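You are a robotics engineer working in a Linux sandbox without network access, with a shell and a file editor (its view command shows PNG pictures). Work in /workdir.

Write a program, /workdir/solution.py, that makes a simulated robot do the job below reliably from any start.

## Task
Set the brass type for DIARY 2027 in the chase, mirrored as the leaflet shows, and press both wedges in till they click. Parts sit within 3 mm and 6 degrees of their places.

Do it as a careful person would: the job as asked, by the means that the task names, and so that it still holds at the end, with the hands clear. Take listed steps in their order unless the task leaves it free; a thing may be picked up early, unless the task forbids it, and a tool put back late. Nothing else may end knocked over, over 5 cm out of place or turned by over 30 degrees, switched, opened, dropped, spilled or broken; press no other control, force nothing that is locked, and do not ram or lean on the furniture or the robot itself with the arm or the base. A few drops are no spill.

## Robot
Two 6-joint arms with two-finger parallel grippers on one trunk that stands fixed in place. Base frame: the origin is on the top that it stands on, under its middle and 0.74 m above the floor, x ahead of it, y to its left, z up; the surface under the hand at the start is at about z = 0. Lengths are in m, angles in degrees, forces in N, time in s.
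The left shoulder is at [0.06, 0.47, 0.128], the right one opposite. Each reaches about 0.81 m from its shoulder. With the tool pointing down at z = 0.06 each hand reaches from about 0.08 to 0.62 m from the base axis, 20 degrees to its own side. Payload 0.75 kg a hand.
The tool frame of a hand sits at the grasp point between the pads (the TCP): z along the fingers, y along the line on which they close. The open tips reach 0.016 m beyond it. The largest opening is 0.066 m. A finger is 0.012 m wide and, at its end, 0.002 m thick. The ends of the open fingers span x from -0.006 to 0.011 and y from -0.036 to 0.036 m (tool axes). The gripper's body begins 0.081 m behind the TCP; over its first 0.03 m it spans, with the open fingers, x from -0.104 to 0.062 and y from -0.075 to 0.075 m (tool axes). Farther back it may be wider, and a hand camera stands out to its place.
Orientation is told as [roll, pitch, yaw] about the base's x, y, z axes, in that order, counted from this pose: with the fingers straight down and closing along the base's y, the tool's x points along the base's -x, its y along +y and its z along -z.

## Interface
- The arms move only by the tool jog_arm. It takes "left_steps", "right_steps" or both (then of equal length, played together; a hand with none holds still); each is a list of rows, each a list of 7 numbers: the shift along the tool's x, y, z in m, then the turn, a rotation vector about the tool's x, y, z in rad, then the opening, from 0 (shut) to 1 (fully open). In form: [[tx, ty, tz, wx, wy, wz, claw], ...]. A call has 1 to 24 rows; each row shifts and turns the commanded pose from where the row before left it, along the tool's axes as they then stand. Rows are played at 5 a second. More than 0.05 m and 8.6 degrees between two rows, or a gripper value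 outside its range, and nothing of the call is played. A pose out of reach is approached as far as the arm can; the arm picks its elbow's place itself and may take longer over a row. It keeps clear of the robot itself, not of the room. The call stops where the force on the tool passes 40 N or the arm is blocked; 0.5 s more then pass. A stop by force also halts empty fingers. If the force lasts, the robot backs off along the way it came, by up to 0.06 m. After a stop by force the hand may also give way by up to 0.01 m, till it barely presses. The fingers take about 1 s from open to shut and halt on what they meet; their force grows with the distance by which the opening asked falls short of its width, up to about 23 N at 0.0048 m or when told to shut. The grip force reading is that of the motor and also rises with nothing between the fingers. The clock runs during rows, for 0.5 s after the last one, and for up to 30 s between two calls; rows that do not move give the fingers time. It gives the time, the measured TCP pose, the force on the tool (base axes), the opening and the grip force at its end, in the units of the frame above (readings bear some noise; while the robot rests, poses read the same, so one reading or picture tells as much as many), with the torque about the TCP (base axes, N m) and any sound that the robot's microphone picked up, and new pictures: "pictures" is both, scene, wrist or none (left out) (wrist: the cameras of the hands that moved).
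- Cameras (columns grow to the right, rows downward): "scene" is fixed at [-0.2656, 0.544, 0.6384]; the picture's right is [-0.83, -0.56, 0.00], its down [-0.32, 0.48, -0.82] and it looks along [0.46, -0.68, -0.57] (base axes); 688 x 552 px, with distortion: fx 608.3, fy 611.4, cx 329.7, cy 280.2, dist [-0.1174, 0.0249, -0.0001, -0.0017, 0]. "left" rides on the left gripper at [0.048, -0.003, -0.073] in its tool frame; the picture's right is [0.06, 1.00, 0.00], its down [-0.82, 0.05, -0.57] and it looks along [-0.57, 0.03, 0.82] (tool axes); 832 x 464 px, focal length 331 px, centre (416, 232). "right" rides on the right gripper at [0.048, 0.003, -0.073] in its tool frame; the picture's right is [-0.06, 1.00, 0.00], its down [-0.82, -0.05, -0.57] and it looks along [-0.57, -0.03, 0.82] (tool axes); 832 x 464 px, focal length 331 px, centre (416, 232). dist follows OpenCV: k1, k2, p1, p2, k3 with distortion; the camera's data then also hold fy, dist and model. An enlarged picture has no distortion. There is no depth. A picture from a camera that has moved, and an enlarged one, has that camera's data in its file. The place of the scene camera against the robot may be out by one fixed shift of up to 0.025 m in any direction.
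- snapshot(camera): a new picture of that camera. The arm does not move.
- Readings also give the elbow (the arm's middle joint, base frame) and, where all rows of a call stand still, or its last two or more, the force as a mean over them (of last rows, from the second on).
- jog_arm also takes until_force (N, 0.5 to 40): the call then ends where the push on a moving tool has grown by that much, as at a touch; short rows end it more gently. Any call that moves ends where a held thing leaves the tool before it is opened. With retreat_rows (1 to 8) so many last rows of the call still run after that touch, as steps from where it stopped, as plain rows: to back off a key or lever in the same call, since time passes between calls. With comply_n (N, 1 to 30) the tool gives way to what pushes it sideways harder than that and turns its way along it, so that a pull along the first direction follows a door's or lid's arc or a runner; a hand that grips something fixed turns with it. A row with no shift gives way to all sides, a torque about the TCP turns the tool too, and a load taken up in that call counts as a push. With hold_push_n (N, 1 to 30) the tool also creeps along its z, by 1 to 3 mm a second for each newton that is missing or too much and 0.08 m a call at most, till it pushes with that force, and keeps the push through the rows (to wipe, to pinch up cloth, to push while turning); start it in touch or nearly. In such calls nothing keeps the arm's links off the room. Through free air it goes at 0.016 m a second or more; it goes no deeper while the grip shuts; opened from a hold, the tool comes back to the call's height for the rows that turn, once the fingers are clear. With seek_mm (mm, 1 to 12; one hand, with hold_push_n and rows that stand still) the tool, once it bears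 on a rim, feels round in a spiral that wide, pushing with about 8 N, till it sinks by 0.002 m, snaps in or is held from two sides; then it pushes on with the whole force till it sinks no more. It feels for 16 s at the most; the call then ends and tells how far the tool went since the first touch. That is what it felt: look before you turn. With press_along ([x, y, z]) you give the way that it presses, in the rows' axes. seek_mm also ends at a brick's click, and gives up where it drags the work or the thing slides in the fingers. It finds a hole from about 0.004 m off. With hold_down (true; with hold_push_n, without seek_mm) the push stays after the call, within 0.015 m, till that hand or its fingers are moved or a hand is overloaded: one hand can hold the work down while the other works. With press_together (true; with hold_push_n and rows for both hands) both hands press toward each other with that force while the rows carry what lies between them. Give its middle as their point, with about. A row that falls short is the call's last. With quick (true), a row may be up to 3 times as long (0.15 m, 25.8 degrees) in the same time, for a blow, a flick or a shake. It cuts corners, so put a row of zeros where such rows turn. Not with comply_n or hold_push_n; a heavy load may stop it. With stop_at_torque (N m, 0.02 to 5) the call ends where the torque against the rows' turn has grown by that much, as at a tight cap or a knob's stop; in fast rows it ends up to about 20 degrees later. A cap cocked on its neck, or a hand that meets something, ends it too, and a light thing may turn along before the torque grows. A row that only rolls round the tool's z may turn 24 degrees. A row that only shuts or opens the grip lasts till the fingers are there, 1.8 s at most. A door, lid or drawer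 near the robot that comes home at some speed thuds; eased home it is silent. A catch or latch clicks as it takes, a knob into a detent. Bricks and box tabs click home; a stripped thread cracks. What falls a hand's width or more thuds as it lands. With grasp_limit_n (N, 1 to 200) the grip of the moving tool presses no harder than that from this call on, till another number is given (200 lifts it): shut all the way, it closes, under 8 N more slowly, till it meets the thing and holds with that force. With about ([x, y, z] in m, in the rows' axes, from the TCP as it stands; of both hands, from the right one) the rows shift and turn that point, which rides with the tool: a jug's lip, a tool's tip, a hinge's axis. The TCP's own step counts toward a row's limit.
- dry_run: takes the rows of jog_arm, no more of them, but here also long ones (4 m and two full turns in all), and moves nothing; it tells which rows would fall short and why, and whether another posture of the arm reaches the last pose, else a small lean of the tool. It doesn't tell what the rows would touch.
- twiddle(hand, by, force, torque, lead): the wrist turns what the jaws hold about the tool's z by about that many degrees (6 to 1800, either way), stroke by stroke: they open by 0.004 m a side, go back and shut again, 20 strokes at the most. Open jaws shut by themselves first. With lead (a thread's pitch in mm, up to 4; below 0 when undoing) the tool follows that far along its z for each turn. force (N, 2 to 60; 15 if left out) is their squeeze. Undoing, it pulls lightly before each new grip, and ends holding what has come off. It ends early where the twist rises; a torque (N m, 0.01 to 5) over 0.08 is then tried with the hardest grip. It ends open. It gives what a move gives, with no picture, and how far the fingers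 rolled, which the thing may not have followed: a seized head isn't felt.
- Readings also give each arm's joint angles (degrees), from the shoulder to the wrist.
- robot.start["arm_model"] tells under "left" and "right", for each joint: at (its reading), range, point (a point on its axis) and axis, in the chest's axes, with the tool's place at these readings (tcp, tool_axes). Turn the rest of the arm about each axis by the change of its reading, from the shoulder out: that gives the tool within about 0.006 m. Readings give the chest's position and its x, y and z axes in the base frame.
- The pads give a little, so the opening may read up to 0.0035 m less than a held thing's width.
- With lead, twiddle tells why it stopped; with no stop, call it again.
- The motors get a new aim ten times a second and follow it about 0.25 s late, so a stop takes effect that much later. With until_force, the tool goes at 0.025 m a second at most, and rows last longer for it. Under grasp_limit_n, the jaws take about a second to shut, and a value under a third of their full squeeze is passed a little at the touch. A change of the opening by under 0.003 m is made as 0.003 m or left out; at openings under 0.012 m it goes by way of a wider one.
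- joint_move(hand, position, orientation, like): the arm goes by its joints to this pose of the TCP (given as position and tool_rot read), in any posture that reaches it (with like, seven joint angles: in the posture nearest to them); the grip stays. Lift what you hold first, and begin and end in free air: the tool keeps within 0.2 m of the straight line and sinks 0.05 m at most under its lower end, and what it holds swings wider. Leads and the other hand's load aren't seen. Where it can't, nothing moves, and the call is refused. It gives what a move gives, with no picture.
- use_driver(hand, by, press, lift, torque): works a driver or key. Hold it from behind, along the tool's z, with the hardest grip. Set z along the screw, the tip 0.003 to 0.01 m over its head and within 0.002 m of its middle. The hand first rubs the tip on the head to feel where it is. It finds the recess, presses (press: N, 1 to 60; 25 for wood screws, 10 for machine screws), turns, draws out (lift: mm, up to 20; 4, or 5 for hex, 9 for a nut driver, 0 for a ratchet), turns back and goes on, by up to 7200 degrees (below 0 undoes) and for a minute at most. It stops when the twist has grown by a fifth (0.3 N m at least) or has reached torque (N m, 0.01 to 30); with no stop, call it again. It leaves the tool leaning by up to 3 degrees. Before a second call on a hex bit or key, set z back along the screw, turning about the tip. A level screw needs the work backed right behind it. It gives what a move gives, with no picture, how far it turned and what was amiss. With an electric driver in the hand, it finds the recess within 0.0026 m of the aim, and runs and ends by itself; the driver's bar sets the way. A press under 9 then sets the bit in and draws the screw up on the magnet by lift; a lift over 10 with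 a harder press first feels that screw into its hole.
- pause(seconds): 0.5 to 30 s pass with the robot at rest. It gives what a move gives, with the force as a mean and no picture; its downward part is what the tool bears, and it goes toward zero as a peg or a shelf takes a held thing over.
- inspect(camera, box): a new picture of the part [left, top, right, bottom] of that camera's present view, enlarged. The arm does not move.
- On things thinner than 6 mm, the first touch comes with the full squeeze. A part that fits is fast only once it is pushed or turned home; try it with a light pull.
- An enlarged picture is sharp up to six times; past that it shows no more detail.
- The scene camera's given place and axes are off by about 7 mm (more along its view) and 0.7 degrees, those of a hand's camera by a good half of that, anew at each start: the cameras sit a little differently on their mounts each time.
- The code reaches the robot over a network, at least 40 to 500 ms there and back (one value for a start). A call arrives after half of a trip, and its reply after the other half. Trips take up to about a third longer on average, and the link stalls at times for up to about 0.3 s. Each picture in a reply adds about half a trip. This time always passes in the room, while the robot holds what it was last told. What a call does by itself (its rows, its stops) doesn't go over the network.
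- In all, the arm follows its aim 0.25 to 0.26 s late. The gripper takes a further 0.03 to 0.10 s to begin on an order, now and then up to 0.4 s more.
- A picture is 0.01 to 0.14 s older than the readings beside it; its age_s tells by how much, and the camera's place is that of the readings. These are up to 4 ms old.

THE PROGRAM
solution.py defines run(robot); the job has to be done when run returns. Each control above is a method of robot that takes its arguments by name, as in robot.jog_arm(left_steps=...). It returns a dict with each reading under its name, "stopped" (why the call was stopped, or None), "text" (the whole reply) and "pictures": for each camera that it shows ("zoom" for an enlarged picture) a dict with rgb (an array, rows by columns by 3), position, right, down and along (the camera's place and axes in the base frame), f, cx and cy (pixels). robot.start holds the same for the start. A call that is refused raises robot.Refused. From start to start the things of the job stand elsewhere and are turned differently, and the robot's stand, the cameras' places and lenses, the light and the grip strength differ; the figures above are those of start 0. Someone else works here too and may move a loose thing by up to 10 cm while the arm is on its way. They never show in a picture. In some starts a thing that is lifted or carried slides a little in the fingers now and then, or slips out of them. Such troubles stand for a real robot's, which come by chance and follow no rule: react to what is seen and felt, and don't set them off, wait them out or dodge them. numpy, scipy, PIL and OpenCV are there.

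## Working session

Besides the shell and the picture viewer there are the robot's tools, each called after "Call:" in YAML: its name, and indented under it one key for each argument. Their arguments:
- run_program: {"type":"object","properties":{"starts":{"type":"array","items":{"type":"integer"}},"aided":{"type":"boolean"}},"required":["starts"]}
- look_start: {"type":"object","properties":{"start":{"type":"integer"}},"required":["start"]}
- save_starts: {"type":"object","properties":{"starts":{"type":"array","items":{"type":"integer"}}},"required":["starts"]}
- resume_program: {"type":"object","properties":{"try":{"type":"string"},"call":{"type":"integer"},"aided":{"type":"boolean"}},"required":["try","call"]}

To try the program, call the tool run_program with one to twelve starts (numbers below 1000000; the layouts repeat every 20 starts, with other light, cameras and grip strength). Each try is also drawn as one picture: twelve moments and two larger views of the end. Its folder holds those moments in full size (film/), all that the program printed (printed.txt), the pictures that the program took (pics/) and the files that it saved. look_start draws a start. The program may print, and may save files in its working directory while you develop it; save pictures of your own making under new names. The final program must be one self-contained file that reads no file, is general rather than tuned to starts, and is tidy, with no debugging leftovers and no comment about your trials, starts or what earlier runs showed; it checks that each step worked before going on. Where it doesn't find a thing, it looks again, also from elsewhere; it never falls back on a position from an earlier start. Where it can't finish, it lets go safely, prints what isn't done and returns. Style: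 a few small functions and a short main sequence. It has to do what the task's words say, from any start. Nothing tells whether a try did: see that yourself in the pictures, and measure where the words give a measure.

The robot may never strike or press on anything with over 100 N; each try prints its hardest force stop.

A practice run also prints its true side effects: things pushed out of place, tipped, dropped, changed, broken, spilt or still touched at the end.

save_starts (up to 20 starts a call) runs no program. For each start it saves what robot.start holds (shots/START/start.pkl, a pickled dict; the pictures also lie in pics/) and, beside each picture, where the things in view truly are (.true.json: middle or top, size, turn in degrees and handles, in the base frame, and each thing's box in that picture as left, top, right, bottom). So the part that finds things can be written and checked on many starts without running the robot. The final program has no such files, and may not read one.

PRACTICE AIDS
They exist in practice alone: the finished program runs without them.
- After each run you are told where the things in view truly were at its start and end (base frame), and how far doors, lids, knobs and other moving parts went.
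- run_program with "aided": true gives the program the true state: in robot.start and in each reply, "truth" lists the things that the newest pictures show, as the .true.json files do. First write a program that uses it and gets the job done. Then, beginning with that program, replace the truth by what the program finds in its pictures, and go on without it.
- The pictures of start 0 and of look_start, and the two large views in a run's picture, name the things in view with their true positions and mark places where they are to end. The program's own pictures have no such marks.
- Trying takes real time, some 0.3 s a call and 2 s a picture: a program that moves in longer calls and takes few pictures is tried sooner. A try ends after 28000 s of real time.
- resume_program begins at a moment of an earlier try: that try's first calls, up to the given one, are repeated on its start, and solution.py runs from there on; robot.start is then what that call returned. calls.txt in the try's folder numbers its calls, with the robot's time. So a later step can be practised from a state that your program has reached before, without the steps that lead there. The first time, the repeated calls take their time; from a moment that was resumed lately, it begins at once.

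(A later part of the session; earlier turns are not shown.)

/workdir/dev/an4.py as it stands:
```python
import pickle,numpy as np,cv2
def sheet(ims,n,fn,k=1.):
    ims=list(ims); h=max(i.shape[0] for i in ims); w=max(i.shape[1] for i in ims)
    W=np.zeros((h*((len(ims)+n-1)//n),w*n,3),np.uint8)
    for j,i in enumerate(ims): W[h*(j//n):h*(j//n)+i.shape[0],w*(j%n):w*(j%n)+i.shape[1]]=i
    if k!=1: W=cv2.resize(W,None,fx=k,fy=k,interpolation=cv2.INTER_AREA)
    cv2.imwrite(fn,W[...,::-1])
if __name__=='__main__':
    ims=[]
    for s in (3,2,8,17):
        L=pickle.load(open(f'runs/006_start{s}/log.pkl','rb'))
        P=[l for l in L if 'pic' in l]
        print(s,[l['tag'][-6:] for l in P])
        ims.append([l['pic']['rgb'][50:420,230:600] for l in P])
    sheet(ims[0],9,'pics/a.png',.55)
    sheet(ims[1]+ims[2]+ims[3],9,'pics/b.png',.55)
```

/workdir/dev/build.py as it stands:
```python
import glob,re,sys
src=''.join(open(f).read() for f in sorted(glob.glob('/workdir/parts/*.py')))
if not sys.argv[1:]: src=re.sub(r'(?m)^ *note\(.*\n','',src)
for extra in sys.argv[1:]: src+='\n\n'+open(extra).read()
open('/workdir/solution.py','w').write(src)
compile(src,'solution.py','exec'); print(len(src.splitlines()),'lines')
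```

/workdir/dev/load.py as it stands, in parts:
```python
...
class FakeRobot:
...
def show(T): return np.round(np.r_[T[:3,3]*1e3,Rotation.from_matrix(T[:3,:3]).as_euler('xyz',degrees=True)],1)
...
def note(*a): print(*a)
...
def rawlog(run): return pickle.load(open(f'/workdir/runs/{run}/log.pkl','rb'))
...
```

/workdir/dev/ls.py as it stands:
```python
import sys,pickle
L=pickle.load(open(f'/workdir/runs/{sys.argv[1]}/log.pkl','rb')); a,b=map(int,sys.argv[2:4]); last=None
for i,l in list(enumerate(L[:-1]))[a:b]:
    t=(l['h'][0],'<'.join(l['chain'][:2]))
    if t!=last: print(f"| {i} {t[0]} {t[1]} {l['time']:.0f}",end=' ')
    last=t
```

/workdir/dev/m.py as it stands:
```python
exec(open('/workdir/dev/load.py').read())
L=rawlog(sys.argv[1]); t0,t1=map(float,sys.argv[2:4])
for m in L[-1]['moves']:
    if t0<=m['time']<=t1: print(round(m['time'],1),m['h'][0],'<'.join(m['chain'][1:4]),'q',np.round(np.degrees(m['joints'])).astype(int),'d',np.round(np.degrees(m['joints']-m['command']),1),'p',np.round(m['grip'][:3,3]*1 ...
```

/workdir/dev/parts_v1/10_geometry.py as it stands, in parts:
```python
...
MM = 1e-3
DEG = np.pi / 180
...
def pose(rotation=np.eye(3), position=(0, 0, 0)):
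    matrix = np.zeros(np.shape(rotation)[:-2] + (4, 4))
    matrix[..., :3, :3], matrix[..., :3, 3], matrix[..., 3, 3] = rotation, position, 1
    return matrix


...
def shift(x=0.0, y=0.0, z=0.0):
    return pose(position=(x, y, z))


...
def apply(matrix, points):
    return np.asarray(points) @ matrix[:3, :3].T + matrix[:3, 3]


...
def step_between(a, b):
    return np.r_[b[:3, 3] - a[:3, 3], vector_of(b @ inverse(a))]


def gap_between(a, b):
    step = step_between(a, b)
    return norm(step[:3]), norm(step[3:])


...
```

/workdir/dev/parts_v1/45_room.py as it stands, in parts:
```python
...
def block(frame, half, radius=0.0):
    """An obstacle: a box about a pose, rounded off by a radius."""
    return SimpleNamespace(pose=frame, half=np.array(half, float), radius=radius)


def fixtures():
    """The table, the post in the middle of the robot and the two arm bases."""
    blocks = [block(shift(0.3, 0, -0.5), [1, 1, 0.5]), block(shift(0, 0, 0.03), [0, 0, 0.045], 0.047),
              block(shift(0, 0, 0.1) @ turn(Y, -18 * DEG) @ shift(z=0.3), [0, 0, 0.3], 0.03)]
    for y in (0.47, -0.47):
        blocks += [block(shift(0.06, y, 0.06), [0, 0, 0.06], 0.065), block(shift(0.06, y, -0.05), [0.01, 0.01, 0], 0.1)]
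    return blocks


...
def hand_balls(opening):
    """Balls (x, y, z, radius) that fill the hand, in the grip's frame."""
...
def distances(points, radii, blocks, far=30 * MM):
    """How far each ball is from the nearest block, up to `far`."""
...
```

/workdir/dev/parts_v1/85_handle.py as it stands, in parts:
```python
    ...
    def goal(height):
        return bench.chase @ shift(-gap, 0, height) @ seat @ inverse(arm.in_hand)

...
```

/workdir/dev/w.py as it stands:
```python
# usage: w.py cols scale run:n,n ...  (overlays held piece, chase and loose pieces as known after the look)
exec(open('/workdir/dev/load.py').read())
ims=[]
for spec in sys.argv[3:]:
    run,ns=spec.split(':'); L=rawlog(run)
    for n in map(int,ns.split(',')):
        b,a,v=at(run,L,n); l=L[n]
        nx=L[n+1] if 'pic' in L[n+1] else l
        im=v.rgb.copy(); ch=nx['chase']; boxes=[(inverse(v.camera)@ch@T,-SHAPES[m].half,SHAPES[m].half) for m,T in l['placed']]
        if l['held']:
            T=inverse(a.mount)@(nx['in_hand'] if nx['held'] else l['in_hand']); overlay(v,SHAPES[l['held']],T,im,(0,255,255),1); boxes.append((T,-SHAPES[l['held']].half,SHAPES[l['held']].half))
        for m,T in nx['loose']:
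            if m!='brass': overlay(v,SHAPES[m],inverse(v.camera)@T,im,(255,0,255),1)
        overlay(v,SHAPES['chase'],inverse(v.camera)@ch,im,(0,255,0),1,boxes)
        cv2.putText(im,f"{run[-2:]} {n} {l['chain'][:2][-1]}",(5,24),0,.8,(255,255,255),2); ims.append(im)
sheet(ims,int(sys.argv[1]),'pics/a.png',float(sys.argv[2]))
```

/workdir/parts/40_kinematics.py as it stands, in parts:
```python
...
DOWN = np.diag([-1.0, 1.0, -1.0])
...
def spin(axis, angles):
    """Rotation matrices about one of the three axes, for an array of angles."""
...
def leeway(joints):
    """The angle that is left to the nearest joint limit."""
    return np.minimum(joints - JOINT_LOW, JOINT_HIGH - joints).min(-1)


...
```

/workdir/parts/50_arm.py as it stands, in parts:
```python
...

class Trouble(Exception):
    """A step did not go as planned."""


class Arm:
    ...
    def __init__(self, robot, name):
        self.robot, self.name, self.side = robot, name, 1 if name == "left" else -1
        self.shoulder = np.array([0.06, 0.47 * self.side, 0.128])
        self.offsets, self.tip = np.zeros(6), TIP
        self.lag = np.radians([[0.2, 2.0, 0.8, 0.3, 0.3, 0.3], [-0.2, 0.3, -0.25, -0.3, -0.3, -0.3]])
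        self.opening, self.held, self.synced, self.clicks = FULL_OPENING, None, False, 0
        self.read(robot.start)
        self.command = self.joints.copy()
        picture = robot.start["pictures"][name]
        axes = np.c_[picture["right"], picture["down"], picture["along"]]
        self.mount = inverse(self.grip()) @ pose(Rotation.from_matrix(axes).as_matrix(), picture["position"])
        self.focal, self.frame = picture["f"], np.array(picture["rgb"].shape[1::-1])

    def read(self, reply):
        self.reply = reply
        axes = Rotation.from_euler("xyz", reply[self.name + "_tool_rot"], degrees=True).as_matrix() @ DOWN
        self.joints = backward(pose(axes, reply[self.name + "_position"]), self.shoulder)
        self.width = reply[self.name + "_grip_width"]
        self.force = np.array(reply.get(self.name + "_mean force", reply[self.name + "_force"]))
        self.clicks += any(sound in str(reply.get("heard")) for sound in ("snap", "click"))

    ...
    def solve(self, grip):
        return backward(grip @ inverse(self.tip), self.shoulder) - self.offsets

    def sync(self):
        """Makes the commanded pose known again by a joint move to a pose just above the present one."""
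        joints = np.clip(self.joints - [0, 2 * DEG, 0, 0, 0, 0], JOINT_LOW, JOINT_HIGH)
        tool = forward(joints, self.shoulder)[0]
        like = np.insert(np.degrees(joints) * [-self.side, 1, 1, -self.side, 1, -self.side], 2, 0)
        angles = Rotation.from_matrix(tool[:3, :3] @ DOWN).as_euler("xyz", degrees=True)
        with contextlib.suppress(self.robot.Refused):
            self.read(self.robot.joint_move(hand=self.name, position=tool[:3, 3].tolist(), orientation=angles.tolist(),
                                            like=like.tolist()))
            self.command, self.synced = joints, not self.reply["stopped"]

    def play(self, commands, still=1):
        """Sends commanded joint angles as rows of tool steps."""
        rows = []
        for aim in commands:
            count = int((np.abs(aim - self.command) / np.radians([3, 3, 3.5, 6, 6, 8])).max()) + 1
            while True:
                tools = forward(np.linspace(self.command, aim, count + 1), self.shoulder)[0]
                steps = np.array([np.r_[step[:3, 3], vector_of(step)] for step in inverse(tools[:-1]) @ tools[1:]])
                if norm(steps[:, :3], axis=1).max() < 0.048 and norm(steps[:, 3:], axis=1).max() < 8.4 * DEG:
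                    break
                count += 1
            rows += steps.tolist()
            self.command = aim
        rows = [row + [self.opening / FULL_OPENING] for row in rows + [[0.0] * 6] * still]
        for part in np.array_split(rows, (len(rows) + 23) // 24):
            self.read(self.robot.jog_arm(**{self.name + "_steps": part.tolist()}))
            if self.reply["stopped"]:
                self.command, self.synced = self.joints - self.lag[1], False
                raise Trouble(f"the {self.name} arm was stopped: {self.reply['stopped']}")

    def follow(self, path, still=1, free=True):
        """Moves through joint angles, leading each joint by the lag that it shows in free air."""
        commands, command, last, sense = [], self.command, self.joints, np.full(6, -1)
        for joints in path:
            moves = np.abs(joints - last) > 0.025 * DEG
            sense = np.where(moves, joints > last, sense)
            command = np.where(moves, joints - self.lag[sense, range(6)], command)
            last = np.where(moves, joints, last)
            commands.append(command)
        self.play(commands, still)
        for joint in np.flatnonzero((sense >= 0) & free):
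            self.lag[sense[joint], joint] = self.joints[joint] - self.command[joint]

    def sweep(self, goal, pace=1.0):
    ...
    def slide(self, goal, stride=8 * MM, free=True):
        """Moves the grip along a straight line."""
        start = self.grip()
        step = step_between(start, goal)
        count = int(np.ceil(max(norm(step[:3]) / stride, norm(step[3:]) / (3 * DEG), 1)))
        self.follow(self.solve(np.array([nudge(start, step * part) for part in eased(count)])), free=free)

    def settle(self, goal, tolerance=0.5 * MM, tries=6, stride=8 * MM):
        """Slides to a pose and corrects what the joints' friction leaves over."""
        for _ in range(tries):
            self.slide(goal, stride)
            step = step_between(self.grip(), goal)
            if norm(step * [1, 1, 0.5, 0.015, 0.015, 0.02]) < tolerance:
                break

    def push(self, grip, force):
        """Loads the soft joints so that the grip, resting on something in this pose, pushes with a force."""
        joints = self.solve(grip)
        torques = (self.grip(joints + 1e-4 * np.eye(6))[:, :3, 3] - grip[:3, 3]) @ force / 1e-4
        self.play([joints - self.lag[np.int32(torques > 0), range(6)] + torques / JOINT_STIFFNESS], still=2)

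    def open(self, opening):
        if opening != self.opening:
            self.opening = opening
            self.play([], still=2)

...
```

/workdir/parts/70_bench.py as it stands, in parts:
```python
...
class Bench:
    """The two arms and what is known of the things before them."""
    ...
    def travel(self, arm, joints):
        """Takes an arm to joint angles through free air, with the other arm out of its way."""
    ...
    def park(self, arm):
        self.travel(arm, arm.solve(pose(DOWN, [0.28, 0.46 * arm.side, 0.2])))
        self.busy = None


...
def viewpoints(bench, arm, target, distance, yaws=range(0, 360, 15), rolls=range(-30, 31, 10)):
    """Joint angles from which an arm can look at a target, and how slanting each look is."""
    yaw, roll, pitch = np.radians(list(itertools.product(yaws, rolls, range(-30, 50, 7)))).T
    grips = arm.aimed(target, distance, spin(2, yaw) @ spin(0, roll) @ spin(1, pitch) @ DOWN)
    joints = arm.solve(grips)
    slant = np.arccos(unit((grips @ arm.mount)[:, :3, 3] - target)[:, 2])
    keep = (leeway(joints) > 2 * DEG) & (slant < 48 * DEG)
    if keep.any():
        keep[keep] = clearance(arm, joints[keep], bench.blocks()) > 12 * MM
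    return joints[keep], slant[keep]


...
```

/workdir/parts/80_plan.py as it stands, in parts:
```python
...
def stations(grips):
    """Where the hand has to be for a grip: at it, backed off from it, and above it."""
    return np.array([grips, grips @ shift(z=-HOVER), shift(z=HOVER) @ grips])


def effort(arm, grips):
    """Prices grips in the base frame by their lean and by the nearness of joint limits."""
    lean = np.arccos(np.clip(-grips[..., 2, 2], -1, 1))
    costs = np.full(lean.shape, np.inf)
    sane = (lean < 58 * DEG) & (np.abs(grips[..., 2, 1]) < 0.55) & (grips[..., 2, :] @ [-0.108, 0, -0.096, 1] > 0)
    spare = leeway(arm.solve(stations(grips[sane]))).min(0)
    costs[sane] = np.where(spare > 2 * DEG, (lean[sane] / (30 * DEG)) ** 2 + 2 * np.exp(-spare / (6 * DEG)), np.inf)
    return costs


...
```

```bash
cd /workdir; cat > dev/t22.py <<'E'
exec(open('/workdir/dev/load.py').read())
from scipy.optimize import differential_evolution
S=pickle.load(open('dev/selfhits.pkl','rb')); b=Bench(FakeRobot(2)); arms={a.name:a for a in b.arms}; F=fixtures()
pts=hand_balls(.066); pts=pts[pts[:,3]>.008]; P=[];H=[];Q=[]
for h,q,hit,why,g in S:
    a=arms[h]; p=apply(g,pts[:,:3])
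    if norm(g[:2,3])<norm(g[:2,3]-a.shoulder[:2]) or distances(p,pts[:,3],F[3:],.2).min()>.09: continue
    P.append((p-a.shoulder)@spin(2,q[0])); H.append(hit); Q.append(q)
P,H,Q=map(np.array,(P,H,Q)); print(len(H),H.sum())
def score(d): 
    thr=np.sort(d[H])[-2]; return (d[~H]<thr).sum(),thr
def box(v): 
    c,h=v[:3],v[3:6]; o=np.abs(P-c)-h
    return (norm(np.maximum(o,0),axis=2)+np.minimum(o.max(2),0)-pts[:,3]).min(1)
def loss(v):
    d=box(v)-v[6]; return np.log1p(np.exp(np.clip(d[H]/.003,-30,30))).sum()*2+np.log1p(np.exp(np.clip(-d[~H]/.003,-30,30))).sum()
r=differential_evolution(loss,[(-.05,.05),(0,0),(-.1,.1),(0,.08),(0,.08),(0,.12),(0,.12)],maxiter=40,popsize=10,seed=0,polish=False); print(np.round(r.x*1e3),r.fun,score(box(r.x)))
r=differential_evolution(loss,[(0,0),(0,0),(-.1,.1),(0,0),(0,0),(0,.12),(0,.14)],maxiter=25,popsize=10,seed=0,polish=False); print(np.round(r.x*1e3),r.fun,score(box(r.x)))
d=box(r.x)-r.x[6]; k=np.flatnonzero(H); k=k[np.argsort(-d[k])][:12]
for i in k:
    j=(norm(P[i]-r.x[:3],axis=1)-pts[:,3]).argmin(); print(round(d[i]*1e3),np.round(np.degrees(Q[i])).astype(int),np.round(pts[j]*1e3),np.round(P[i,j]*1e3))
E
python dev/t22.py
```

```text
947 114
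[ 37.   0. -87.  71.  22.  89.   0.] 401.8986216943189 (np.int64(230), np.float64(0.027663439751814352))
[  0.   0. -99.   0.   0.  29. 118.] 443.29834489128064 (np.int64(270), np.float64(0.15053926112592225))
37 [  54   -5  136    0   88 -140] [-22.  49. -72.   9.] [132. -26.  24.]
33 [ -56    0  136    7   90 -162] [-22.  49. -72.   9.] [139. -23.   5.]
32 [ -2  -2 137  13  87   7] [ 10. -62. -72.   9.] [144. -26.  -9.]
28 [-35 -26 145   0  80   8] [ 47. -12. -98.  16.] [100.  -6.  57.]
27 [ 60 -25 145   1  81   3] [ 10. -49. -72.   9.] [122. -45.  19.]
23 [-38 -13 141 -10  85 -11] [ 10.  62. -72.   9.] [124.  31.   8.]
22 [-87 -13 141  13  84  13] [ 10. -62. -72.   9.] [125. -23.   7.]
19 [ 40 -17 142 -12  79 -24] [ 10.  62. -72.   9.] [119.  19.  10.]
16 [-131    1  138   21   88 -163] [-22.  62. -72.   9.] [127.   1.  -5.]
15 [-106  -63  151   13   95  134] [-22.  49. -72.   9.] [ 75. -12.  49.]
14 [ 20   5 142   1  75  -2] [ 47.   0. -98.  16.] [136.   1. -11.]
13 [ 24  -8 141  22  82  13] [ 10. -62. -72.   9.] [126.   1.  -9.]
```

```bash
cd /workdir; cat > dev/t22.py <<'E'
exec(open('/workdir/dev/load.py').read())
from scipy.optimize import differential_evolution
S=pickle.load(open('dev/selfhits.pkl','rb')); b=Bench(FakeRobot(2)); arms={a.name:a for a in b.arms}; F=fixtures()
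pts=hand_balls(.066); pts=pts[pts[:,3]>.008]; P=[];H=[];Q=[];PU=[];G=[]
for h,q,hit,why,g in S:
    a=arms[h]; p=apply(g,pts[:,:3])
    if norm(g[:2,3])<norm(g[:2,3]-a.shoulder[:2]) or distances(p,pts[:,3],F[3:],.2).min()>.09: continue
    P.append((p-a.shoulder)@spin(2,q[0])); PU.append(P[-1]@spin(1,q[1])); H.append(hit); Q.append(q); G.append(g)
P,H,Q,PU,G=map(np.array,(P,H,Q,PU,G))
def box(P,c,h): 
    o=np.abs(P-c)-h
    return (norm(np.maximum(o,0),axis=2)+np.minimum(o.max(2),0)-pts[:,3]).min(1)
def dist(v): return np.minimum(box(P,[0,0,-.128],[0,0,v[0]])-v[1],box(PU,[v[2],0,.15],[0,0,.15-v[4]])-v[3])
def loss(v):
    d=dist(v); return np.log1p(np.exp(np.clip(d[H]/.003,-30,30))).sum()*2+np.log1p(np.exp(np.clip(-d[~H]/.003,-30,30))).sum()
r=differential_evolution(loss,[(0,.15),(.03,.13),(-.03,.08),(0,.12),(0,.15)],maxiter=40,popsize=10,seed=0,polish=False); d=dist(r.x); print(np.round(r.x*1e3),r.fun,(d[H]>0).sum(),(d[~H]<0).sum())
k=np.flatnonzero(H); k=k[np.argsort(-d[k])][:14]
for i in k: print(round(d[i]*1e3),np.round(np.degrees(Q[i])).astype(int),np.round(G[i,:3,3]*1e3))
k=np.flatnonzero(~H); k=k[np.argsort(d[k])][:8]
for i in k: print('free',round(d[i]*1e3),np.round(np.degrees(Q[i])).astype(int),np.round(G[i,:3,3]*1e3))
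E
python dev/t22.py
```

```text
[ 61. 115.  69.  52. 141.] 432.14771697983264 28 43
36 [  54   -5  136    0   88 -140] [ 135. -372.   66.]
35 [ -2  -2 137  13  87   7] [182. 514.  64.]
30 [-35 -26 145   0  80   8] [154. 403.  77.]
29 [ 60 -25 145   1  81   3] [110. 567.  76.]
25 [-38 -13 141 -10  85 -11] [122. 370.  73.]
24 [-87 -13 141  13  84  13] [114. 356.  73.]
20 [ 40 -17 142 -12  79 -24] [187. 518.  68.]
19 [ -56    0  136    7   90 -162] [145. 387.  60.]
18 [-131    1  138   21   88 -163] [  38. -609.   60.]
16 [ 20   5 142   1  75  -2] [159. 510.  12.]
15 [ 24  -8 141  22  82  13] [138. 593.  65.]
14 [ 13  -9 145  -5  86  14] [138. 470.  60.]
13 [-106  -10  141   14   87 -141] [ 80. 355.  71.]
13 [ 55 -24 146   3  71  37] [128. 590.  60.]
free -36 [  74  -22  154   -2   48 -156] [112. 628.  12.]
free -36 [ 82 -21 154   9  47 148] [ 59. 645.  12.]
free -26 [ 20 -31 161  -8  40  23] [219. 506.  12.]
free -24 [  28  -19  151    0   47 -165] [ 224. -384.   12.]
free -23 [ 105  -23  154  -15   53 -117] [ 65. 633.  20.]
free -22 [-40 -36 153  14  52 139] [227. 386.  60.]
free -21 [-126  -35  158   25   32  151] [-36. 257.  60.]
free -21 [ 96 -26 157  -4  49  -2] [  59. -323.   12.]
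```

```bash
cd /workdir; cat >> dev/t22.py <<'E'
print('---')
sh=np.array([.06,.47]); r=norm(np.c_[G[:,0,3],np.abs(G[:,1,3])]-sh,axis=1)
d0=box(P,[0,0,-.068],[0,0,.06])-.065
for lo,hi in((0,.12),(.12,.14),(.14,.16),(.16,.18),(.18,.3)):
    m=(r>=lo)&(r<hi); print(lo,' '.join(f"{x}:{H[m&(d0*1e3>=x)&(d0*1e3<x+10)].sum()}/{(m&(d0*1e3>=x)&(d0*1e3<x+10)).sum()}" for x in range(-10,70,10)))
m=(r>.14)&H
for i in np.flatnonzero(m)[np.argsort(-d0[m])][:10]: print(round(d0[i]*1e3),np.round(np.degrees(Q[i])).astype(int),round(r[i],3),round(G[i,2,3],3))
E
sed -i 's/maxiter=40/maxiter=1/' dev/t22.py; python dev/t22.py | sed -n '/---/,$p'; sed -n 102,172p runs/013_start36/notes.txt | grep -v "   chase" | cut -c1-110
```

```text
---
0 -10:6/7 0:1/2 10:2/4 20:1/16 30:5/11 40:1/6 50:2/8 60:1/9
0.12 -10:2/2 0:6/7 10:4/6 20:3/10 30:2/8 40:2/10 50:1/10 60:1/9
0.14 -10:13/14 0:9/13 10:3/8 20:9/14 30:2/18 40:2/16 50:2/28 60:0/11
0.16 -10:6/10 0:5/13 10:6/10 20:5/12 30:1/24 40:2/21 50:1/36 60:0/36
0.18 -10:0/1 0:1/5 10:1/2 20:0/7 30:5/25 40:0/29 50:0/34 60:0/73
53 [-131    1  138   21   88 -163] 0.14 0.06
52 [ 24  -8 141  22  82  13] 0.146 0.065
50 [ 44   6 145 -34  69  -9] 0.171 0.012
43 [ 15  -8 145  -1  63  88] 0.15 0.012
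42 [ 30 -14 148   3  53 108] 0.177 0.012
42 [-41  -8 145   9  63 107] 0.156 0.012
41 [ 29 -23 155   6  45  29] 0.171 0.012
40 [-17 -17 151  -7  53  55] 0.159 0.012
39 [-48 -15 149   0  55  88] 0.165 0.012
36 [-111  -11  153   51   33  105] 0.258 0.012
R left [ 425.2  142.6   11.7    0.    -0.1 -167.9] seat [-0. -0. -1.] 563
   hover 67 0.48 [ 0.6 -0.7  0.5  0.2 -0.1 -0. ]
   gripped 0.0248 [ 0.8  0.  -1.4  0.   0.   0. ]
   held 68 0.52 0.53 61 [ 0.6  0.   1.1  0.1 -0.1 -0.2] 0.0248
   held 69 0.58 0.58 61 [-0.1  0.1  0.3 -0.2  0.  -0. ] 0.0248
   held 70 0.57 0.57 61 [-0.1  0.   0.1 -0.1  0.1 -0.1] 0.0248
   held 71 0.58 0.58 56 [ 0.   0.   0.  -0.1  0.1  0. ] 0.0248
   error [ 0.6  -0.59 -0.96 -0.38  0.02 -0.03] [-1.4  3.9 -0.8]
   held 72 0.57 0.57 61 [-0.   0.  -0.  -0.  -0.1 -0. ] 0.0248
   error [-0.86  0.89  2.96  0.19  0.11 -0.02] [-1.6  2.2 -0.3]
   held 73 0.56 0.56 56 [ 0.  -0.  -0.   0.1  0.1  0. ] 0.0248
   error [ 1.13 -1.11 -0.87 -0.17 -0.12 -0.14] [0.  0.2 0.5]
   held 74 0.59 0.59 56 [ 0.   0.  -0.  -0.1  0.1  0. ] 0.0248
   error [ 0.33  0.38 -0.03 -0.16 -0.39  0.18] [-1.3  2.6 -0.8]
   held 75 0.55 0.56 61 [-0.1 -0.   0.   0.  -0.2 -0. ] 0.0248
   error [-0.36  1.35  1.2   0.08  0.42  0.04] [ 1.  -2.2 -2.3]
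   held 76 0.58 0.58 56 [ 0.1 -0.  -0.   0.1  0.1  0. ] 0.0248
   error [-0.07 -1.12 -1.24  0.11 -0.2   0.22] [ 2.3 -3.8 -1.5]
   error [-0.07 -1.12 10.76  0.11 -0.2   0.22] [ 2.3 -3.8 -1.5]
   held 77 0.48 0.49 56 [-0.2 -0.1 -0.3 -1.1  0.   0.9] 0.0248
   error [ 0.15 -0.57  8.18 -0.38 -0.28 -0.92] [-2.4 -0.4 19.3]
   held 78 0.49 0.5 61 [-0.   0.1 -0.  -0.6 -0.  -0.2] 0.0248
   held 79 0.51 0.51 60 [ 0.1  0.1 -0.2 -0.6 -0.1 -0.3] 0.0248
   held 80 0.55 0.56 56 [ 0.2  0.1 -0.3 -0.6  0.2 -0.2] 0.0248
   error [ 1.89 -0.91 -1.   -1.02 -0.35  0.37] [-1.7  2.3 -0.3]
   held 81 0.57 0.57 57 [ 0.1  0.  -0.1 -0.2  0.1 -0.2] 0.0248
   error [ 1.36 -1.02 -0.21 -0.8  -0.04  0.04] [ 2.5 -3.8 -0.8]
   held 82 0.56 0.57 60 [-0.1  0.1  0.  -0.3 -0.3 -0.1] 0.0248
   error [-0.02  0.52  1.14 -0.13  0.16  0.13] [ 0.5  0.2 -2.5]
   held 83 0.57 0.57 60 [-0.  -0.   0.   0.1 -0.1 -0. ] 0.0248
   error [ 0.29 -1.81 -1.34 -0.01 -0.1   0.23] [ 2.1 -4.  -1.7]
   held 84 0.57 0.56 60 [ 0.  -0.  -0.   0.1  0.   0. ] 0.0248
   error [ 0.22 -1.34 -1.52 -0.17  0.01 -0.11] [-1.5  3.7 -0.8]
   held 85 0.57 0.57 60 [-0.   0.   0.  -0.1 -0.   0. ] 0.0248
   error [ 0.69  0.05  0.14 -0.08  0.21 -0.38] [ 0.4 -2.1 -2.1]
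   error [ 0.69  0.05 12.14 -0.08  0.21 -0.38] [ 0.4 -2.1 -2.1]
   held 86 0.52 0.52 60 [-0.1  0.1 -0.3  0.8 -0.  -0.4] 0.0248
   error [ 0.    2.85  8.15  1.25  0.15 -0.03] [ 0.4  3.  13.2]
   held 87 0.52 0.52 60 [ 0.  -0.1 -0.1  0.4  0.2 -0. ] 0.0248
   held 88 0.55 0.55 61 [ 0.  -0.1 -0.1  0.5  0.1  0.1] 0.0248
   held 89 0.56 0.57 61 [ 0.1 -0.2 -0.1  0.7 -0.1  0.2] 0.0248
   error [ 0.41  0.18 -1.19  0.61 -0.17  0.13] [-1.4  3.7 -0.8]
   error [ 0.41  0.18 10.81  0.61 -0.17  0.13] [-1.4  3.7 -0.8]
   held 90 0.54 0.54 61 [-0.  -0.  -0.2  0.8 -0.1 -0.1] 0.0248
   error [ 0.55  2.33  8.85  2.36  0.01 -0.12] [-2.   4.8 20.6]
TROUBLE the R does not go into its slot 765 212
   held 91 0.53 0.53 61 [-0.  -0.1  0.   0.3  0.1  0.1] 0.0248
   examine R 94 [35.8] [0.54] [ 426.2  140.4   12.4    0.2    0.  -168.5]
R left [ 426.2  140.4   12.4    0.2    0.  -168.5] seat [ 0. -0. -1.] 794
```

```bash
cd /workdir; cat > dev/t22.py <<'E'
exec(open('/workdir/dev/load.py').read())
from scipy.optimize import differential_evolution
S=pickle.load(open('dev/selfhits.pkl','rb')); b=Bench(FakeRobot(2)); arms={a.name:a for a in b.arms}; F=fixtures()
pts=hand_balls(.066); pts=pts[(pts[:,3]>.003)|(pts[:,2]==0)]; P=[];H=[];Q=[];G=[]
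for h,q,hit,why,g in S:
    a=arms[h]; p=apply(g,pts[:,:3])
    if norm(g[:2,3])<norm(g[:2,3]-a.shoulder[:2]) or distances(p,pts[:,3],F[3:],.2).min()>.08: continue
    P.append((p-a.shoulder*[1,1,0])); H.append(hit); Q.append(q); G.append(g)
P,H,Q,G=map(np.array,(P,H,Q,G)); P=P.astype(np.float32)
def box(P,c,h): 
    o=np.abs(P-np.float32(c))-np.float32(h)
    return (np.sqrt((np.maximum(o,0)**2).sum(2))+np.minimum(o.max(2),0)-pts[:,3]).min(1)
def dist(v): return np.minimum(box(P,[v[5],0,0],[v[0],v[1],v[2]])-.01,box(P,[0,0,0],[0,0,v[3]])-v[4])
def loss(v):
    d=dist(v); return np.log1p(np.exp(np.clip(d[H]/.003,-30,30))).sum()*2+np.log1p(np.exp(np.clip(-d[~H]/.003,-30,30))).sum()
r=differential_evolution(loss,[(.04,.14),(.04,.14),(0,.13),(0.05,.2),(.03,.11),(-.04,.04)],maxiter=45,popsize=8,seed=0,polish=False); d=dist(r.x); print(np.round(r.x*1e3),r.fun,(d[H]>0).sum(),(d[~H]<0).sum())
k=np.flatnonzero(H); k=k[np.argsort(-d[k])][:8]
for i in k: print(round(d[i]*1e3),np.round(np.degrees(Q[i])).astype(int),np.round(G[i,:3,3]*1e3))
k=np.flatnonzero(~H); k=k[np.argsort(d[k])][:5]
for i in k: print('free',round(d[i]*1e3),np.round(np.degrees(Q[i])).astype(int),np.round(G[i,:3,3]*1e3))
E
python dev/t22.py; python dev/m.py 013_start36 590 640 | cut -c1-150
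```

```text
[ 79.  89.  84. 169.  33.  12.] 119.03032260238743 14 22
9 [  92   -8  146   15   64 -156] [  6. 609.  12.]
8 [ -2  -2 137  13  87   7] [182. 514.  64.]
6 [ 55 -32 154  24  69  97] [  58. -325.   60.]
5 [-11 -25 146   4  70 -73] [203. 453.  60.]
4 [-106  -63  151   13   95  134] [ 96. 407. 120.]
3 [-58 -31 155 -31  63 -67] [ 48. 301.  60.]
3 [ 15  -8 145  -1  63  88] [205. 509.  12.]
3 [ 52 -39 154  -7  68  23] [152. 548.  60.]
free -12 [ 20 -31 161  -8  40  23] [219. 506.  12.]
free -11 [ 57 -13 146  -7  59  66] [167. 597.  20.]
free -10 [ 56   5 139 -13  76   0] [170. 549.  20.]
free -10 [-86 -24 157  28  44  93] [146. 300.  20.]
free -9 [-39 -36 149   1  64  52] [186. 376.  73.]
590.5 l slide<settle<come_down_on q [-42  35  78   4  70 -54] d [ 0.   0.3 -0.1 -0.1  0.1  0. ] p [425.  141.3  15.1] F [-1  1  2] 0.0386 
591.6 l slide<settle<come_down_on q [-42  35  78   3  70 -54] d [-0.   2.8 -0.2 -0.2  0.2  0.1] p [426.3 143.1  14.4] F [ 3 -4 -2] 0.0386 
593.0 l pick<set_piece<persist q [-42  34  78   3  70 -54] d [-0.   2.5 -0.1 -0.2  0.1  0.1] p [426.8 143.1  16.5] F [ 5 -4  0] 0.0248 
595.1 l slide<pick<set_piece q [-42  31  74   3  77 -54] d [-0.1  2.7  1.1 -0.1 -0.4  0.1] p [426.1 143.5  60.3] F [-1  0 -4] 0.0248 
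599.4 l sweep<travel<line_up q [-65  15  97   3  69 -83] d [ 0.2  2.5 -0.1 -0.1  0.   0.2] p [230.9  95.1  73.7] F [ 2 -5 -1] 0.0248 
601.4 l slide<settle<line_up q [-65  17  99   3  66 -83] d [ 0.2  0.4 -0.4 -0.   0.3  0. ] p [230.   93.9  51. ] F [0 0 0] 0.0248 
602.6 l slide<settle<line_up q [-65  17  99   3  65 -83] d [ 0.3  2.6 -0.1 -0.2  0.   0.4] p [229.   95.2  47.7] F [ 3 -4 -1] 0.0248 
603.8 l slide<settle<line_up q [-66  17  99   3  66 -83] d [ 0.2  2.5  0.6 -0.2 -0.1  0.3] p [229.1  92.5  53. ] F [ 1  0 -3] 0.0248 
605.0 l slide<settle<line_up q [-66  17  99   3  66 -83] d [-0.1  0.3 -0.4 -0.2  0.3 -0.1] p [229.   93.5  51.8] F [ 0 -1  0] 0.0248 
606.2 l slide<settle<line_up q [-66  17  99   3  66 -83] d [-0.2  0.4 -0.6 -0.2  0.4 -0.1] p [228.9  93.9  50.4] F [0 0 0] 0.0248 
607.3 l slide<settle<line_up q [-65  17  99   3  65 -83] d [-0.2  2.6 -0.4 -0.   0.2 -0.1] p [229.5  95.   49. ] F [ 1 -5 -1] 0.0248 
609.0 l slide<settle<line_up q [-66  18 100   3  64 -83] d [ 0.1  0.  -0.3  0.   0.4  0.4] p [228.8  94.4  44.6] F [ 0 -2  2] 0.0248 
610.2 l slide<settle<line_up q [-65  18 100   3  64 -84] d [-0.1  0.1  0.7 -0.1  0.2  0.1] p [229.7  93.6  41.2] F [-1  4  0] 0.0248 
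611.3 l slide<settle<line_up q [-65  18  99   3  64 -83] d [ 0.2  2.6  0.3 -0.2  0.2 -0.2] p [229.7  93.3  43.3] F [ 0  1 -3] 0.0248 
612.4 l slide<settle<line_up q [-65  18 100   3  64 -83] d [ 0.2  2.4 -0.6 -0.2  0.4 -0.3] p [230.   93.3  44.4] F [ 2 -4 -2] 0.0248 
613.6 l slide<settle<line_up q [-66  18 100   3  64 -83] d [ 0.1  0.  -0.4 -0.   0.5 -0.2] p [228.8  95.3  42. ] F [1 0 0] 0.0248 
614.8 l slide<settle<line_up q [-65  18 100   3  64 -83] d [-0.1  0.2  0.5  0.1  0.6  0.3] p [229.3  95.8  40.1] F [-2  3 -1] 0.0248 
616.1 l slide<settle<line_up q [-66  18 101   3  63 -84] d [-0.   0.2 -0.  -0.2  0.1  0. ] p [227.4  94.   35.3] F [0 0 0] 0.0248 
617.3 l slide<settle<line_up q [-66  19 100   3  63 -83] d [-0.1  0.2  0.9 -0.1 -0.2 -0.1] p [229.   94.6  35.1] F [-2  3 -2] 0.0248 
618.5 l slide<settle<line_up q [-65  18 100   3  63 -83] d [-0.1  2.4  0.8 -0.  -0.2  0.1] p [230.3  94.   37.5] F [ 0  0 -3] 0.0248 
619.6 l slide<settle<line_up q [-65  18 100   3  63 -83] d [ 0.   0.1  0.8  0.2 -0.4  0.1] p [230.6  93.5  37.9] F [0 0 0] 0.0248 
620.7 l slide<settle<line_up q [-65  18 100   3  63 -83] d [ 0.1  0.1  0.1 -0.1 -0.4  0.2] p [228.8  94.6  36.8] F [ 0 -2  1] 0.0248 
621.9 l slide<settle<line_up q [-66  18 100   3  63 -84] d [-0.   0.1  0.9 -0.   0.2  0. ] p [228.6  94.6  36.3] F [-1  4 -1] 0.0248 
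623.5 l slide<settle<line_up q [-66  18 100   3  63 -83] d [-0.2  2.2  0.1  0.   0.1 -0.2] p [229.   93.7  38.3] F [ 2 -5 -1] 0.0248 
624.7 l slide<settle<line_up q [-66  18 100   3  63 -84] d [-0.3  0.1  0.8  0.2 -0.2 -0.3] p [229.3  94.7  37.4] F [-2  4 -1] 0.0248 
625.8 l slide<settle<line_up q [-65  18 100   3  63 -83] d [ 0.   0.1  0.1 -0.2  0.1  0.3] p [230.2  94.5  37.4] F [ 0 -1  0] 0.0248 
627.0 l slide<settle<line_up q [-65  18 100   3  63 -83] d [ 0.   0.1  0.1  0.  -0.1  0. ] p [229.8  93.9  36.6] F [1 0 0] 0.0248 
628.1 l slide<settle<line_up q [-66  18 100   3  63 -83] d [ 0.   2.1  0.9  0.  -0.1  0.1] p [229.3  94.6  37.8] F [ 0  0 -3] 0.0248 
629.3 l slide<settle<line_up q [-65  18 100   3  63 -83] d [ 0.1 -0.1  0.5 -0.2  0.3  0.2] p [230.5  93.5  40.1] F [-2  2  0] 0.0248 
630.9 l slide<settle<line_up q [-65  19 100   3  63 -83] d [ 0.1  0.1 -0.2 -0.2  0.3  0.3] p [230.8  93.1  36.9] F [-1  1  0] 0.0248 
632.1 l slide<settle<line_up q [-65  19 100   3  63 -83] d [ 0.2  2.3 -0.3  0.1  0.2  0.1] p [230.8  93.7  36.3] F [ 1 -3 -2] 0.0248 
633.3 l slide<settle<line_up q [-65  19 100   3  63 -83] d [ 0.2  2.5 -0.3 -0.1 -0.2  0. ] p [229.4  94.8  35.5] F [ 2 -5 -2] 0.0248 
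634.5 l slide<settle<line_up q [-65  18 100   3  63 -83] d [ 0.2  2.3  0.7  0.  -0.1  0.3] p [229.4  95.   37.7] F [ 0 -1 -3] 0.0248 
635.6 l slide<settle<line_up q [-65  18 100   3  63 -83] d [0.2 0.  0.6 0.  0.2 0.3] p [229.6  93.5  38. ] F [-2  4  0] 0.0248 
636.8 l slide<settle<line_up q [-66  18 100   3  63 -83] d [ 0.   0.1 -0.2  0.1 -0.   0.2] p [228.1  94.6  36.4] F [0 0 0] 0.0248 
638.5 l slide<settle<line_up q [-66  18 100   3  63 -83] d [-0.   0.1  0.7 -0.1  0.1  0.3] p [228.7  94.3  36.8] F [-2  4 -2] 0.0248 
639.6 l slide<settle<line_up q [-66  18 100   3  63 -83] d [ 0.   2.2  0.7 -0.2 -0.2  0.3] p [230.   92.5  37.6] F [ 1 -2 -3] 0.0248 
```

```bash
cd /workdir; sed -n '398,408p' runs/013_start36/notes.txt | cut -c1-150; python dev/ls.py 013_start36 135 175; echo; sed -n '/^I /,$p' runs/013_start37/notes.txt | cut -c1-130 | head -22; python - <<'E'
exec(open('/workdir/dev/load.py').read())
L=rawlog('013_start36'); print([ (n,show(T)[:3].tolist()) for n,T in L[30]['loose'] if n in('quad','brass')])
E
```

```text
   slid 4.3 0.1
   chase 198 0.42 78 [-0.07 -0.15  0.23 -0.04  0.05  0.07]
   placed 198 7 0.57 [-0.2  0.3  0.1  0.1 -0.   1. ]
   examine quad 200 [11.8  6.   5.3  3.2  2.3] [0.55 0.41 0.34 0.36 0.29] [225.6  78.8  33.1  89.9  -0.1  18.1]
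quad right [225.6  78.8  33.1  89.9  -0.1  18.1] stop [-0.22  0.67 -0.71] 1640
   hover 201 0.49 [ 3.2  0.6 -1.1  5.8 -1.9 -1.8]
   gripped 0.0 [-0.9  0.  -0.2  0.   0.  -0. ]
TROUBLE the fingers did not close on the quad 1266 1674
   examine quad 204 [11.8 10.6  9.6  7.5] [0.52 0.5  0.53 0.62] [ 222.2   85.6   33.4 -177.9   51.1  -70.2]
   examine quad 205 [23.1 18.1 15.9 14.7] [0.52 0.53 0.5  0.62] [ 222.2   85.6   33.4 -177.9   51.1  -70.2]
TROUBLE no hand can take the quad where it lies 1707 1692
| 135 l sight<line_up 1105 | 141 l sight<lower 1150 | 142 l confirm<insert 1157 | 143 l find<set_piece 1162 | 144 l close_up<examine 1162 | 145 l close_up<come_down_on 1177 | 146 l pick<set_piece 1191 | 147 l sight<line_up 1202 | 153 l sight<lower 1249 | 154 l confirm<insert 1256 | 155 r find<set_piece 1270 | 156 r close_up<examine 1270 | 157 r close_up<come_down_on 1277 | 158 r pick<set_piece 1291 | 159 r sight<line_up 1305 | 167 r sight<lower 1370 | 168 r sight<line_up 1374 | 174 r sight<lower 1424 
I left [463.  289.   14.9   0.9   0.5 -94.9] seat [ 0.01 -0.08 -1.  ] 380
   hover 47 0.52 [ 0.8  2.8 -0.7 10.9 -3.6 -0.3]
   gripped 0.0244 [-0.1  0.   1.   0.   0.  -0. ]
   held 48 0.22 0.47 37 [ 2.2 -0.1 -1.2 -0.8 11.8  0.5] 0.0244
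TROUBLE the I has turned too far in the fingers 400 202
   held 49 0.47 0.47 37 [ 0.   0.1 -0.  -0.4  0.   0. ] 0.0244
   examine I 52 [23.5] [0.44] [464.8 292.6  14.5   0.9   0.3 -93.9]
I left [464.8 292.6  14.5   0.9   0.3 -93.9] seat [ 0.01 -0.08 -1.  ] 435
   hover 53 0.59 [ 0.9  2.8  0.3 11.6 -3.9 -0.3]
TROUBLE the I does not lie as it did 442 202
   examine I 56 [24.1] [0.45] [464.9 292.6  14.4   0.7   0.2 -93.8]
I left [464.9 292.6  14.4   0.7   0.2 -93.8] seat [ 0.01 -0.09 -1.  ] 459
   hover 57 0.59 [ 0.7  2.6 -0.7 10.2 -2.2 -0. ]
   gripped 0.0244 [-0.3  0.   0.1  0.   0.  -0. ]
   held 58 0.25 0.51 36 [ 2.  -0.  -1.6 -0.6 10.5  0.2] 0.0244
TROUBLE the I has turned too far in the fingers 476 202
   held 59 0.53 0.53 36 [ 0.   0.1 -0.1 -0.4 -0.  -0.1] 0.0244
   examine I 62 [23.5] [0.44] [465.1 295.3  14.6   0.9   0.3 -93.7]
I left [465.1 295.3  14.6   0.9   0.3 -93.7] seat [ 0.01 -0.08 -1.  ] 508
   hover 63 0.56 [ 0.5  2.4 -0.3 10.5 -3.6 -0.5]
   gripped 0.0245 [-0.3  0.   0.2  0.   0.  -0. ]
   held 64 0.26 0.46 37 [ 1.8 -0.1 -0.4 -0.9 11.2  0.5] 0.0245
[('brass', [606.6, -534.8, 12.0]), ('quad', [246.0, 61.2, 9.4])]
```

```bash
cd /workdir; python dev/w.py 3 0.55 013_start37:45,46,47 013_start36:199,200,201; python dev/ls.py 013_start36 12 30; python - <<'E'
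exec(open('/workdir/dev/load.py').read())
L=rawlog('013_start37')
for n in (44,45,46,47): print(n,L[n]['chain'][:2],L[n]['h'],np.round(np.degrees(L[n]['joints'])),np.round(np.degrees(L[n]['offsets']),1),[show(T) for m,T in L[n+1]['loose'] if m=='I'])
print([show(t) for t in L[-1]['trays']])
E
```

```text
| 12 r tour_chase<calibrate 171 | 14 r overview<survey_views 188 | 20 l overview<survey_views 222 | 26 l find<set_piece 248 | 27 l close_up<examine 248 | 28 l close_up<come_down_on 258 | 29 l pick<set_piece 268 44 ['confirm', 'insert'] left [-68.  44.  48.  -3.  79.  28.] [ 0.6 -0.5  0.1 -0.8 -0.9 -1.7] [array([462.3, 288.8,  11.5,   0. ,   0. , -90. ])]
45 ['find', 'set_piece'] left [-15.  40.  57. -15. 102.  19.] [ 0.6 -0.5  0.1 -0.8 -0.9 -1.7] [array([462. , 287.9,  11.5,   0. ,   0. , -90. ])]
46 ['close_up', 'examine'] left [-15.  40.  57. -15. 102.  19.] [ 0.6 -0.5  0.1 -0.8 -0.9 -1.7] [array([463. , 289. ,  14.9,   0.9,   0.5, -94.9])]
47 ['close_up', 'come_down_on'] left [ -22.   19.   94.   -4.   66. -102.] [ 0.6 -0.5  0.1 -0.8 -0.9 -1.7] []
[array([330., 210.,   0.,   0.,   0.,  90.]), array([ 331., -279.,    0.,    0.,    0.,   90.])]
```

View /workdir/pics/a.png

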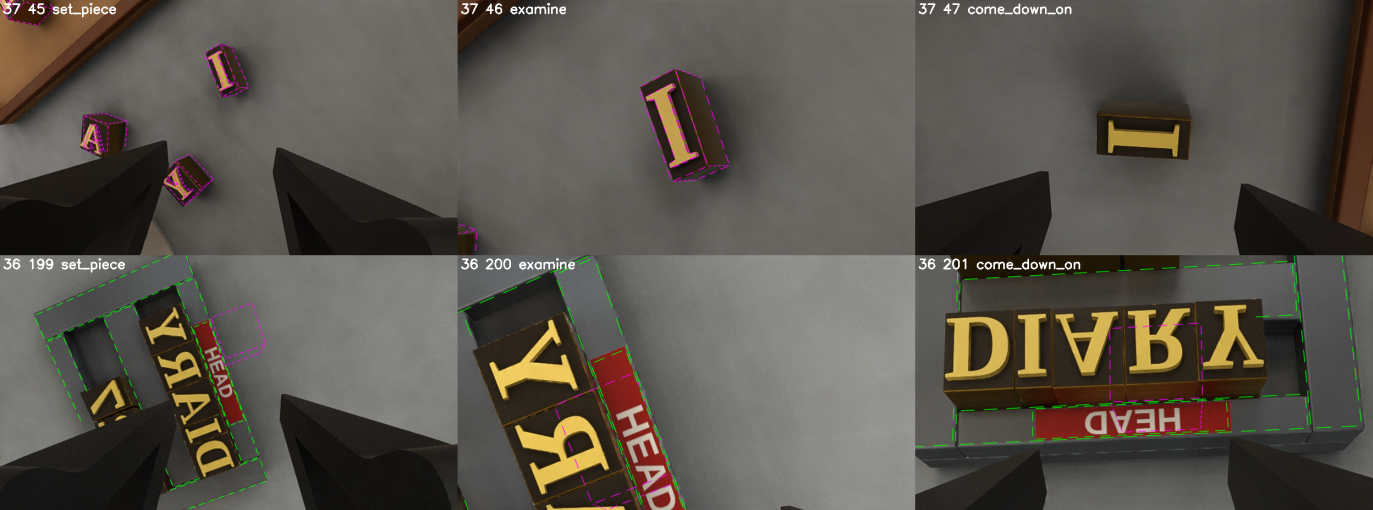

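```bash
cd /workdir; python - <<'E'
def sub(f,a,b,n=1):
    s=open(f).read(); assert s.count(a)>=1,(f,a); open(f,'w').write(s.replace(a,b,n))
sub('parts/45_room.py','''[block(shift(0.06, y, 0.06), [0, 0, 0.06], 0.065), block(shift(0.06, y, -0.05), [0.01, 0.01, 0], 0.1)]''',
 '''[block(shift(0.06, y, 0.06), [0, 0, 0.06], 0.065), block(shift(0.072, y), [0.079, 0.089, 0.084], 0.016)]''')
sub('parts/50_arm.py','''        self.lag = np.radians([[0.2, 2.0, 0.8, 0.3, 0.3, 0.3], [-0.2, 0.3, -0.25, -0.3, -0.3, -0.3]])
''','''        self.lag, self.barred = USUAL_LAG.copy(), []
''')
sub('parts/50_arm.py','''class Trouble(Exception):''','''USUAL_LAG = np.radians([[0.2, 2.0, 0.8, 0.3, 0.3, 0.3], [-0.2, 0.3, -0.25, -0.3, -0.3, -0.3]])


class Trouble(Exception):''')
sub('parts/50_arm.py','''    def sync(self):''','''    def spare(self, joints):
        """The angle that is left to the joint limits, and to postures that the arm has failed to reach."""
        return np.min([leeway(joints)] + [np.abs(joints - other).max(-1) - 8 * DEG for other in self.barred], 0)

    def sync(self):''')
sub('parts/50_arm.py','''            if self.reply["stopped"]:
                self.command, self.synced = self.joints - self.lag[1], False
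                raise Trouble(f"the {self.name} arm was stopped: {self.reply['stopped']}")
''','''            short = "out of reach" in self.reply["text"]
            if short:
                self.barred.append(self.command)
            if short or self.reply["stopped"]:
                self.command, self.synced, self.lag = self.joints - USUAL_LAG[1], False, USUAL_LAG.copy()
                raise Trouble(f"the {self.name} arm did not get there: {self.reply['stopped'] or 'out of reach'}")
''')
sub('parts/50_arm.py','''    def follow(self, path, still=1, free=True):''','''    def follow(self, path, free=True):''')
sub('parts/50_arm.py','''        self.play(commands, still)
        for joint in np.flatnonzero((sense >= 0) & free):
            self.lag[sense[joint], joint] = self.joints[joint] - self.command[joint]
''','''        self.play(commands)
        for joint in np.flatnonzero((sense >= 0) & free):
            self.lag[sense[joint], joint] = self.joints[joint] - self.command[joint]
        self.lag = np.clip(self.lag, USUAL_LAG - 2 * DEG, USUAL_LAG + 2 * DEG)
''')
sub('parts/50_arm.py','''    def play(self, commands, still=1):''','''    def play(self, commands):''')
sub('parts/50_arm.py','''[[0.0] * 6] * still]''','''[[0.0] * 6] * 2]''')
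sub('parts/50_arm.py','''JOINT_STIFFNESS], still=2)''','''JOINT_STIFFNESS])''')
sub('parts/50_arm.py','''self.play([], still=2)''','''self.play([])''')
s=open('parts/50_arm.py').read()
a=s.index('    def settle('); b=s.index('    def push(')
s=s[:a]+'''    def settle(self, goal):
        """Slides to a pose, corrects what the joints' friction leaves over, and steers the last bit."""
        for _ in range(3):
            self.slide(goal)
            if gap_between(self.grip(), goal)[0] < 1.5 * MM:
                break
        self.steer(goal)

    def steer(self, goal, drop=0.0, free=True):
        """Sinks by a small drop while the wrist brings the grip over a goal.

        The three big joints jump when they turn back, so they are used for nothing but the sinking.
        """
        joints = self.solve(shift(z=-drop) @ self.grip())
        grip, weights = self.grip(joints), np.array([1, 1, 0.05, 0.005, 0.005, 0.03])
        slopes = np.array([step_between(grip, self.grip(joints + 1e-4 * axis)) / 1e-4 for axis in np.eye(6)[3:]])
        error = step_between(grip, goal) * [1, 1, 0, 1, 1, 1]
        joints[3:] += np.linalg.lstsq((slopes * weights).T, error * weights, rcond=None)[0]
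        self.follow([joints], free)

'''+s[b:]
open('parts/50_arm.py','w').write(s)
sub('parts/70_bench.py','''keep = (leeway(joints) > 2 * DEG)''','''keep = (arm.spare(joints) > 2 * DEG)''')
sub('parts/80_plan.py','''spare = leeway(arm.solve(stations(grips[sane]))).min(0)''','''spare = arm.spare(arm.solve(stations(grips[sane]))).min(0)''')
E
cat > dev/p_steer.py <<'E'
def _run(robot):
    b=Bench(robot); b.trays=[]; b.park(b.arms[1]); rng=np.random.default_rng(0); out=[]
    print([k for k in robot.inspect(camera='left',box=[0,0,200,100])])
    for a in b.arms:
        for x,y,yaw,lean in ((.23,.1,0,0),(.35,-.02,70,0),(.15,.0,-120,0),(.3,.15,-60,40)):
            g=pose(spin(2,yaw*DEG*a.side)@spin(1,-lean*DEG)@DOWN,[x,y*a.side,.07])
            if leeway(a.solve(g))<2*DEG: continue
            b.travel(a,a.solve(shift(z=.048)@g)); a.settle(shift(z=.026)@g); E=[step_between(g,a.grip())]
            for k in range(12):
                h=a.grip()[2,3]-g[2,3]
                if k==4 or k==5: g=shift(*rng.normal(0,.7*MM,2))@g; a.steer(g)
                else: a.steer(g,4*MM if k<4 else 2*MM,free=k<6)
                E.append(step_between(g,a.grip()))
            a.play([]); a.play([]); a.play([]); E.append(step_between(g,a.grip())); E=np.array(E)*U
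            note(a.name,x,y,'lat',np.round(norm(E[:,:2],axis=1),1),'z',np.round(E[:,2],1),'tilt',np.round(norm(E[:,3:5],axis=1).max(),1),'yaw',np.round(np.abs(E[:,5]).max(),1))
E
python dev/build.py dev/logging.inc dev/p_steer.py
```

```text
1670 lines
```

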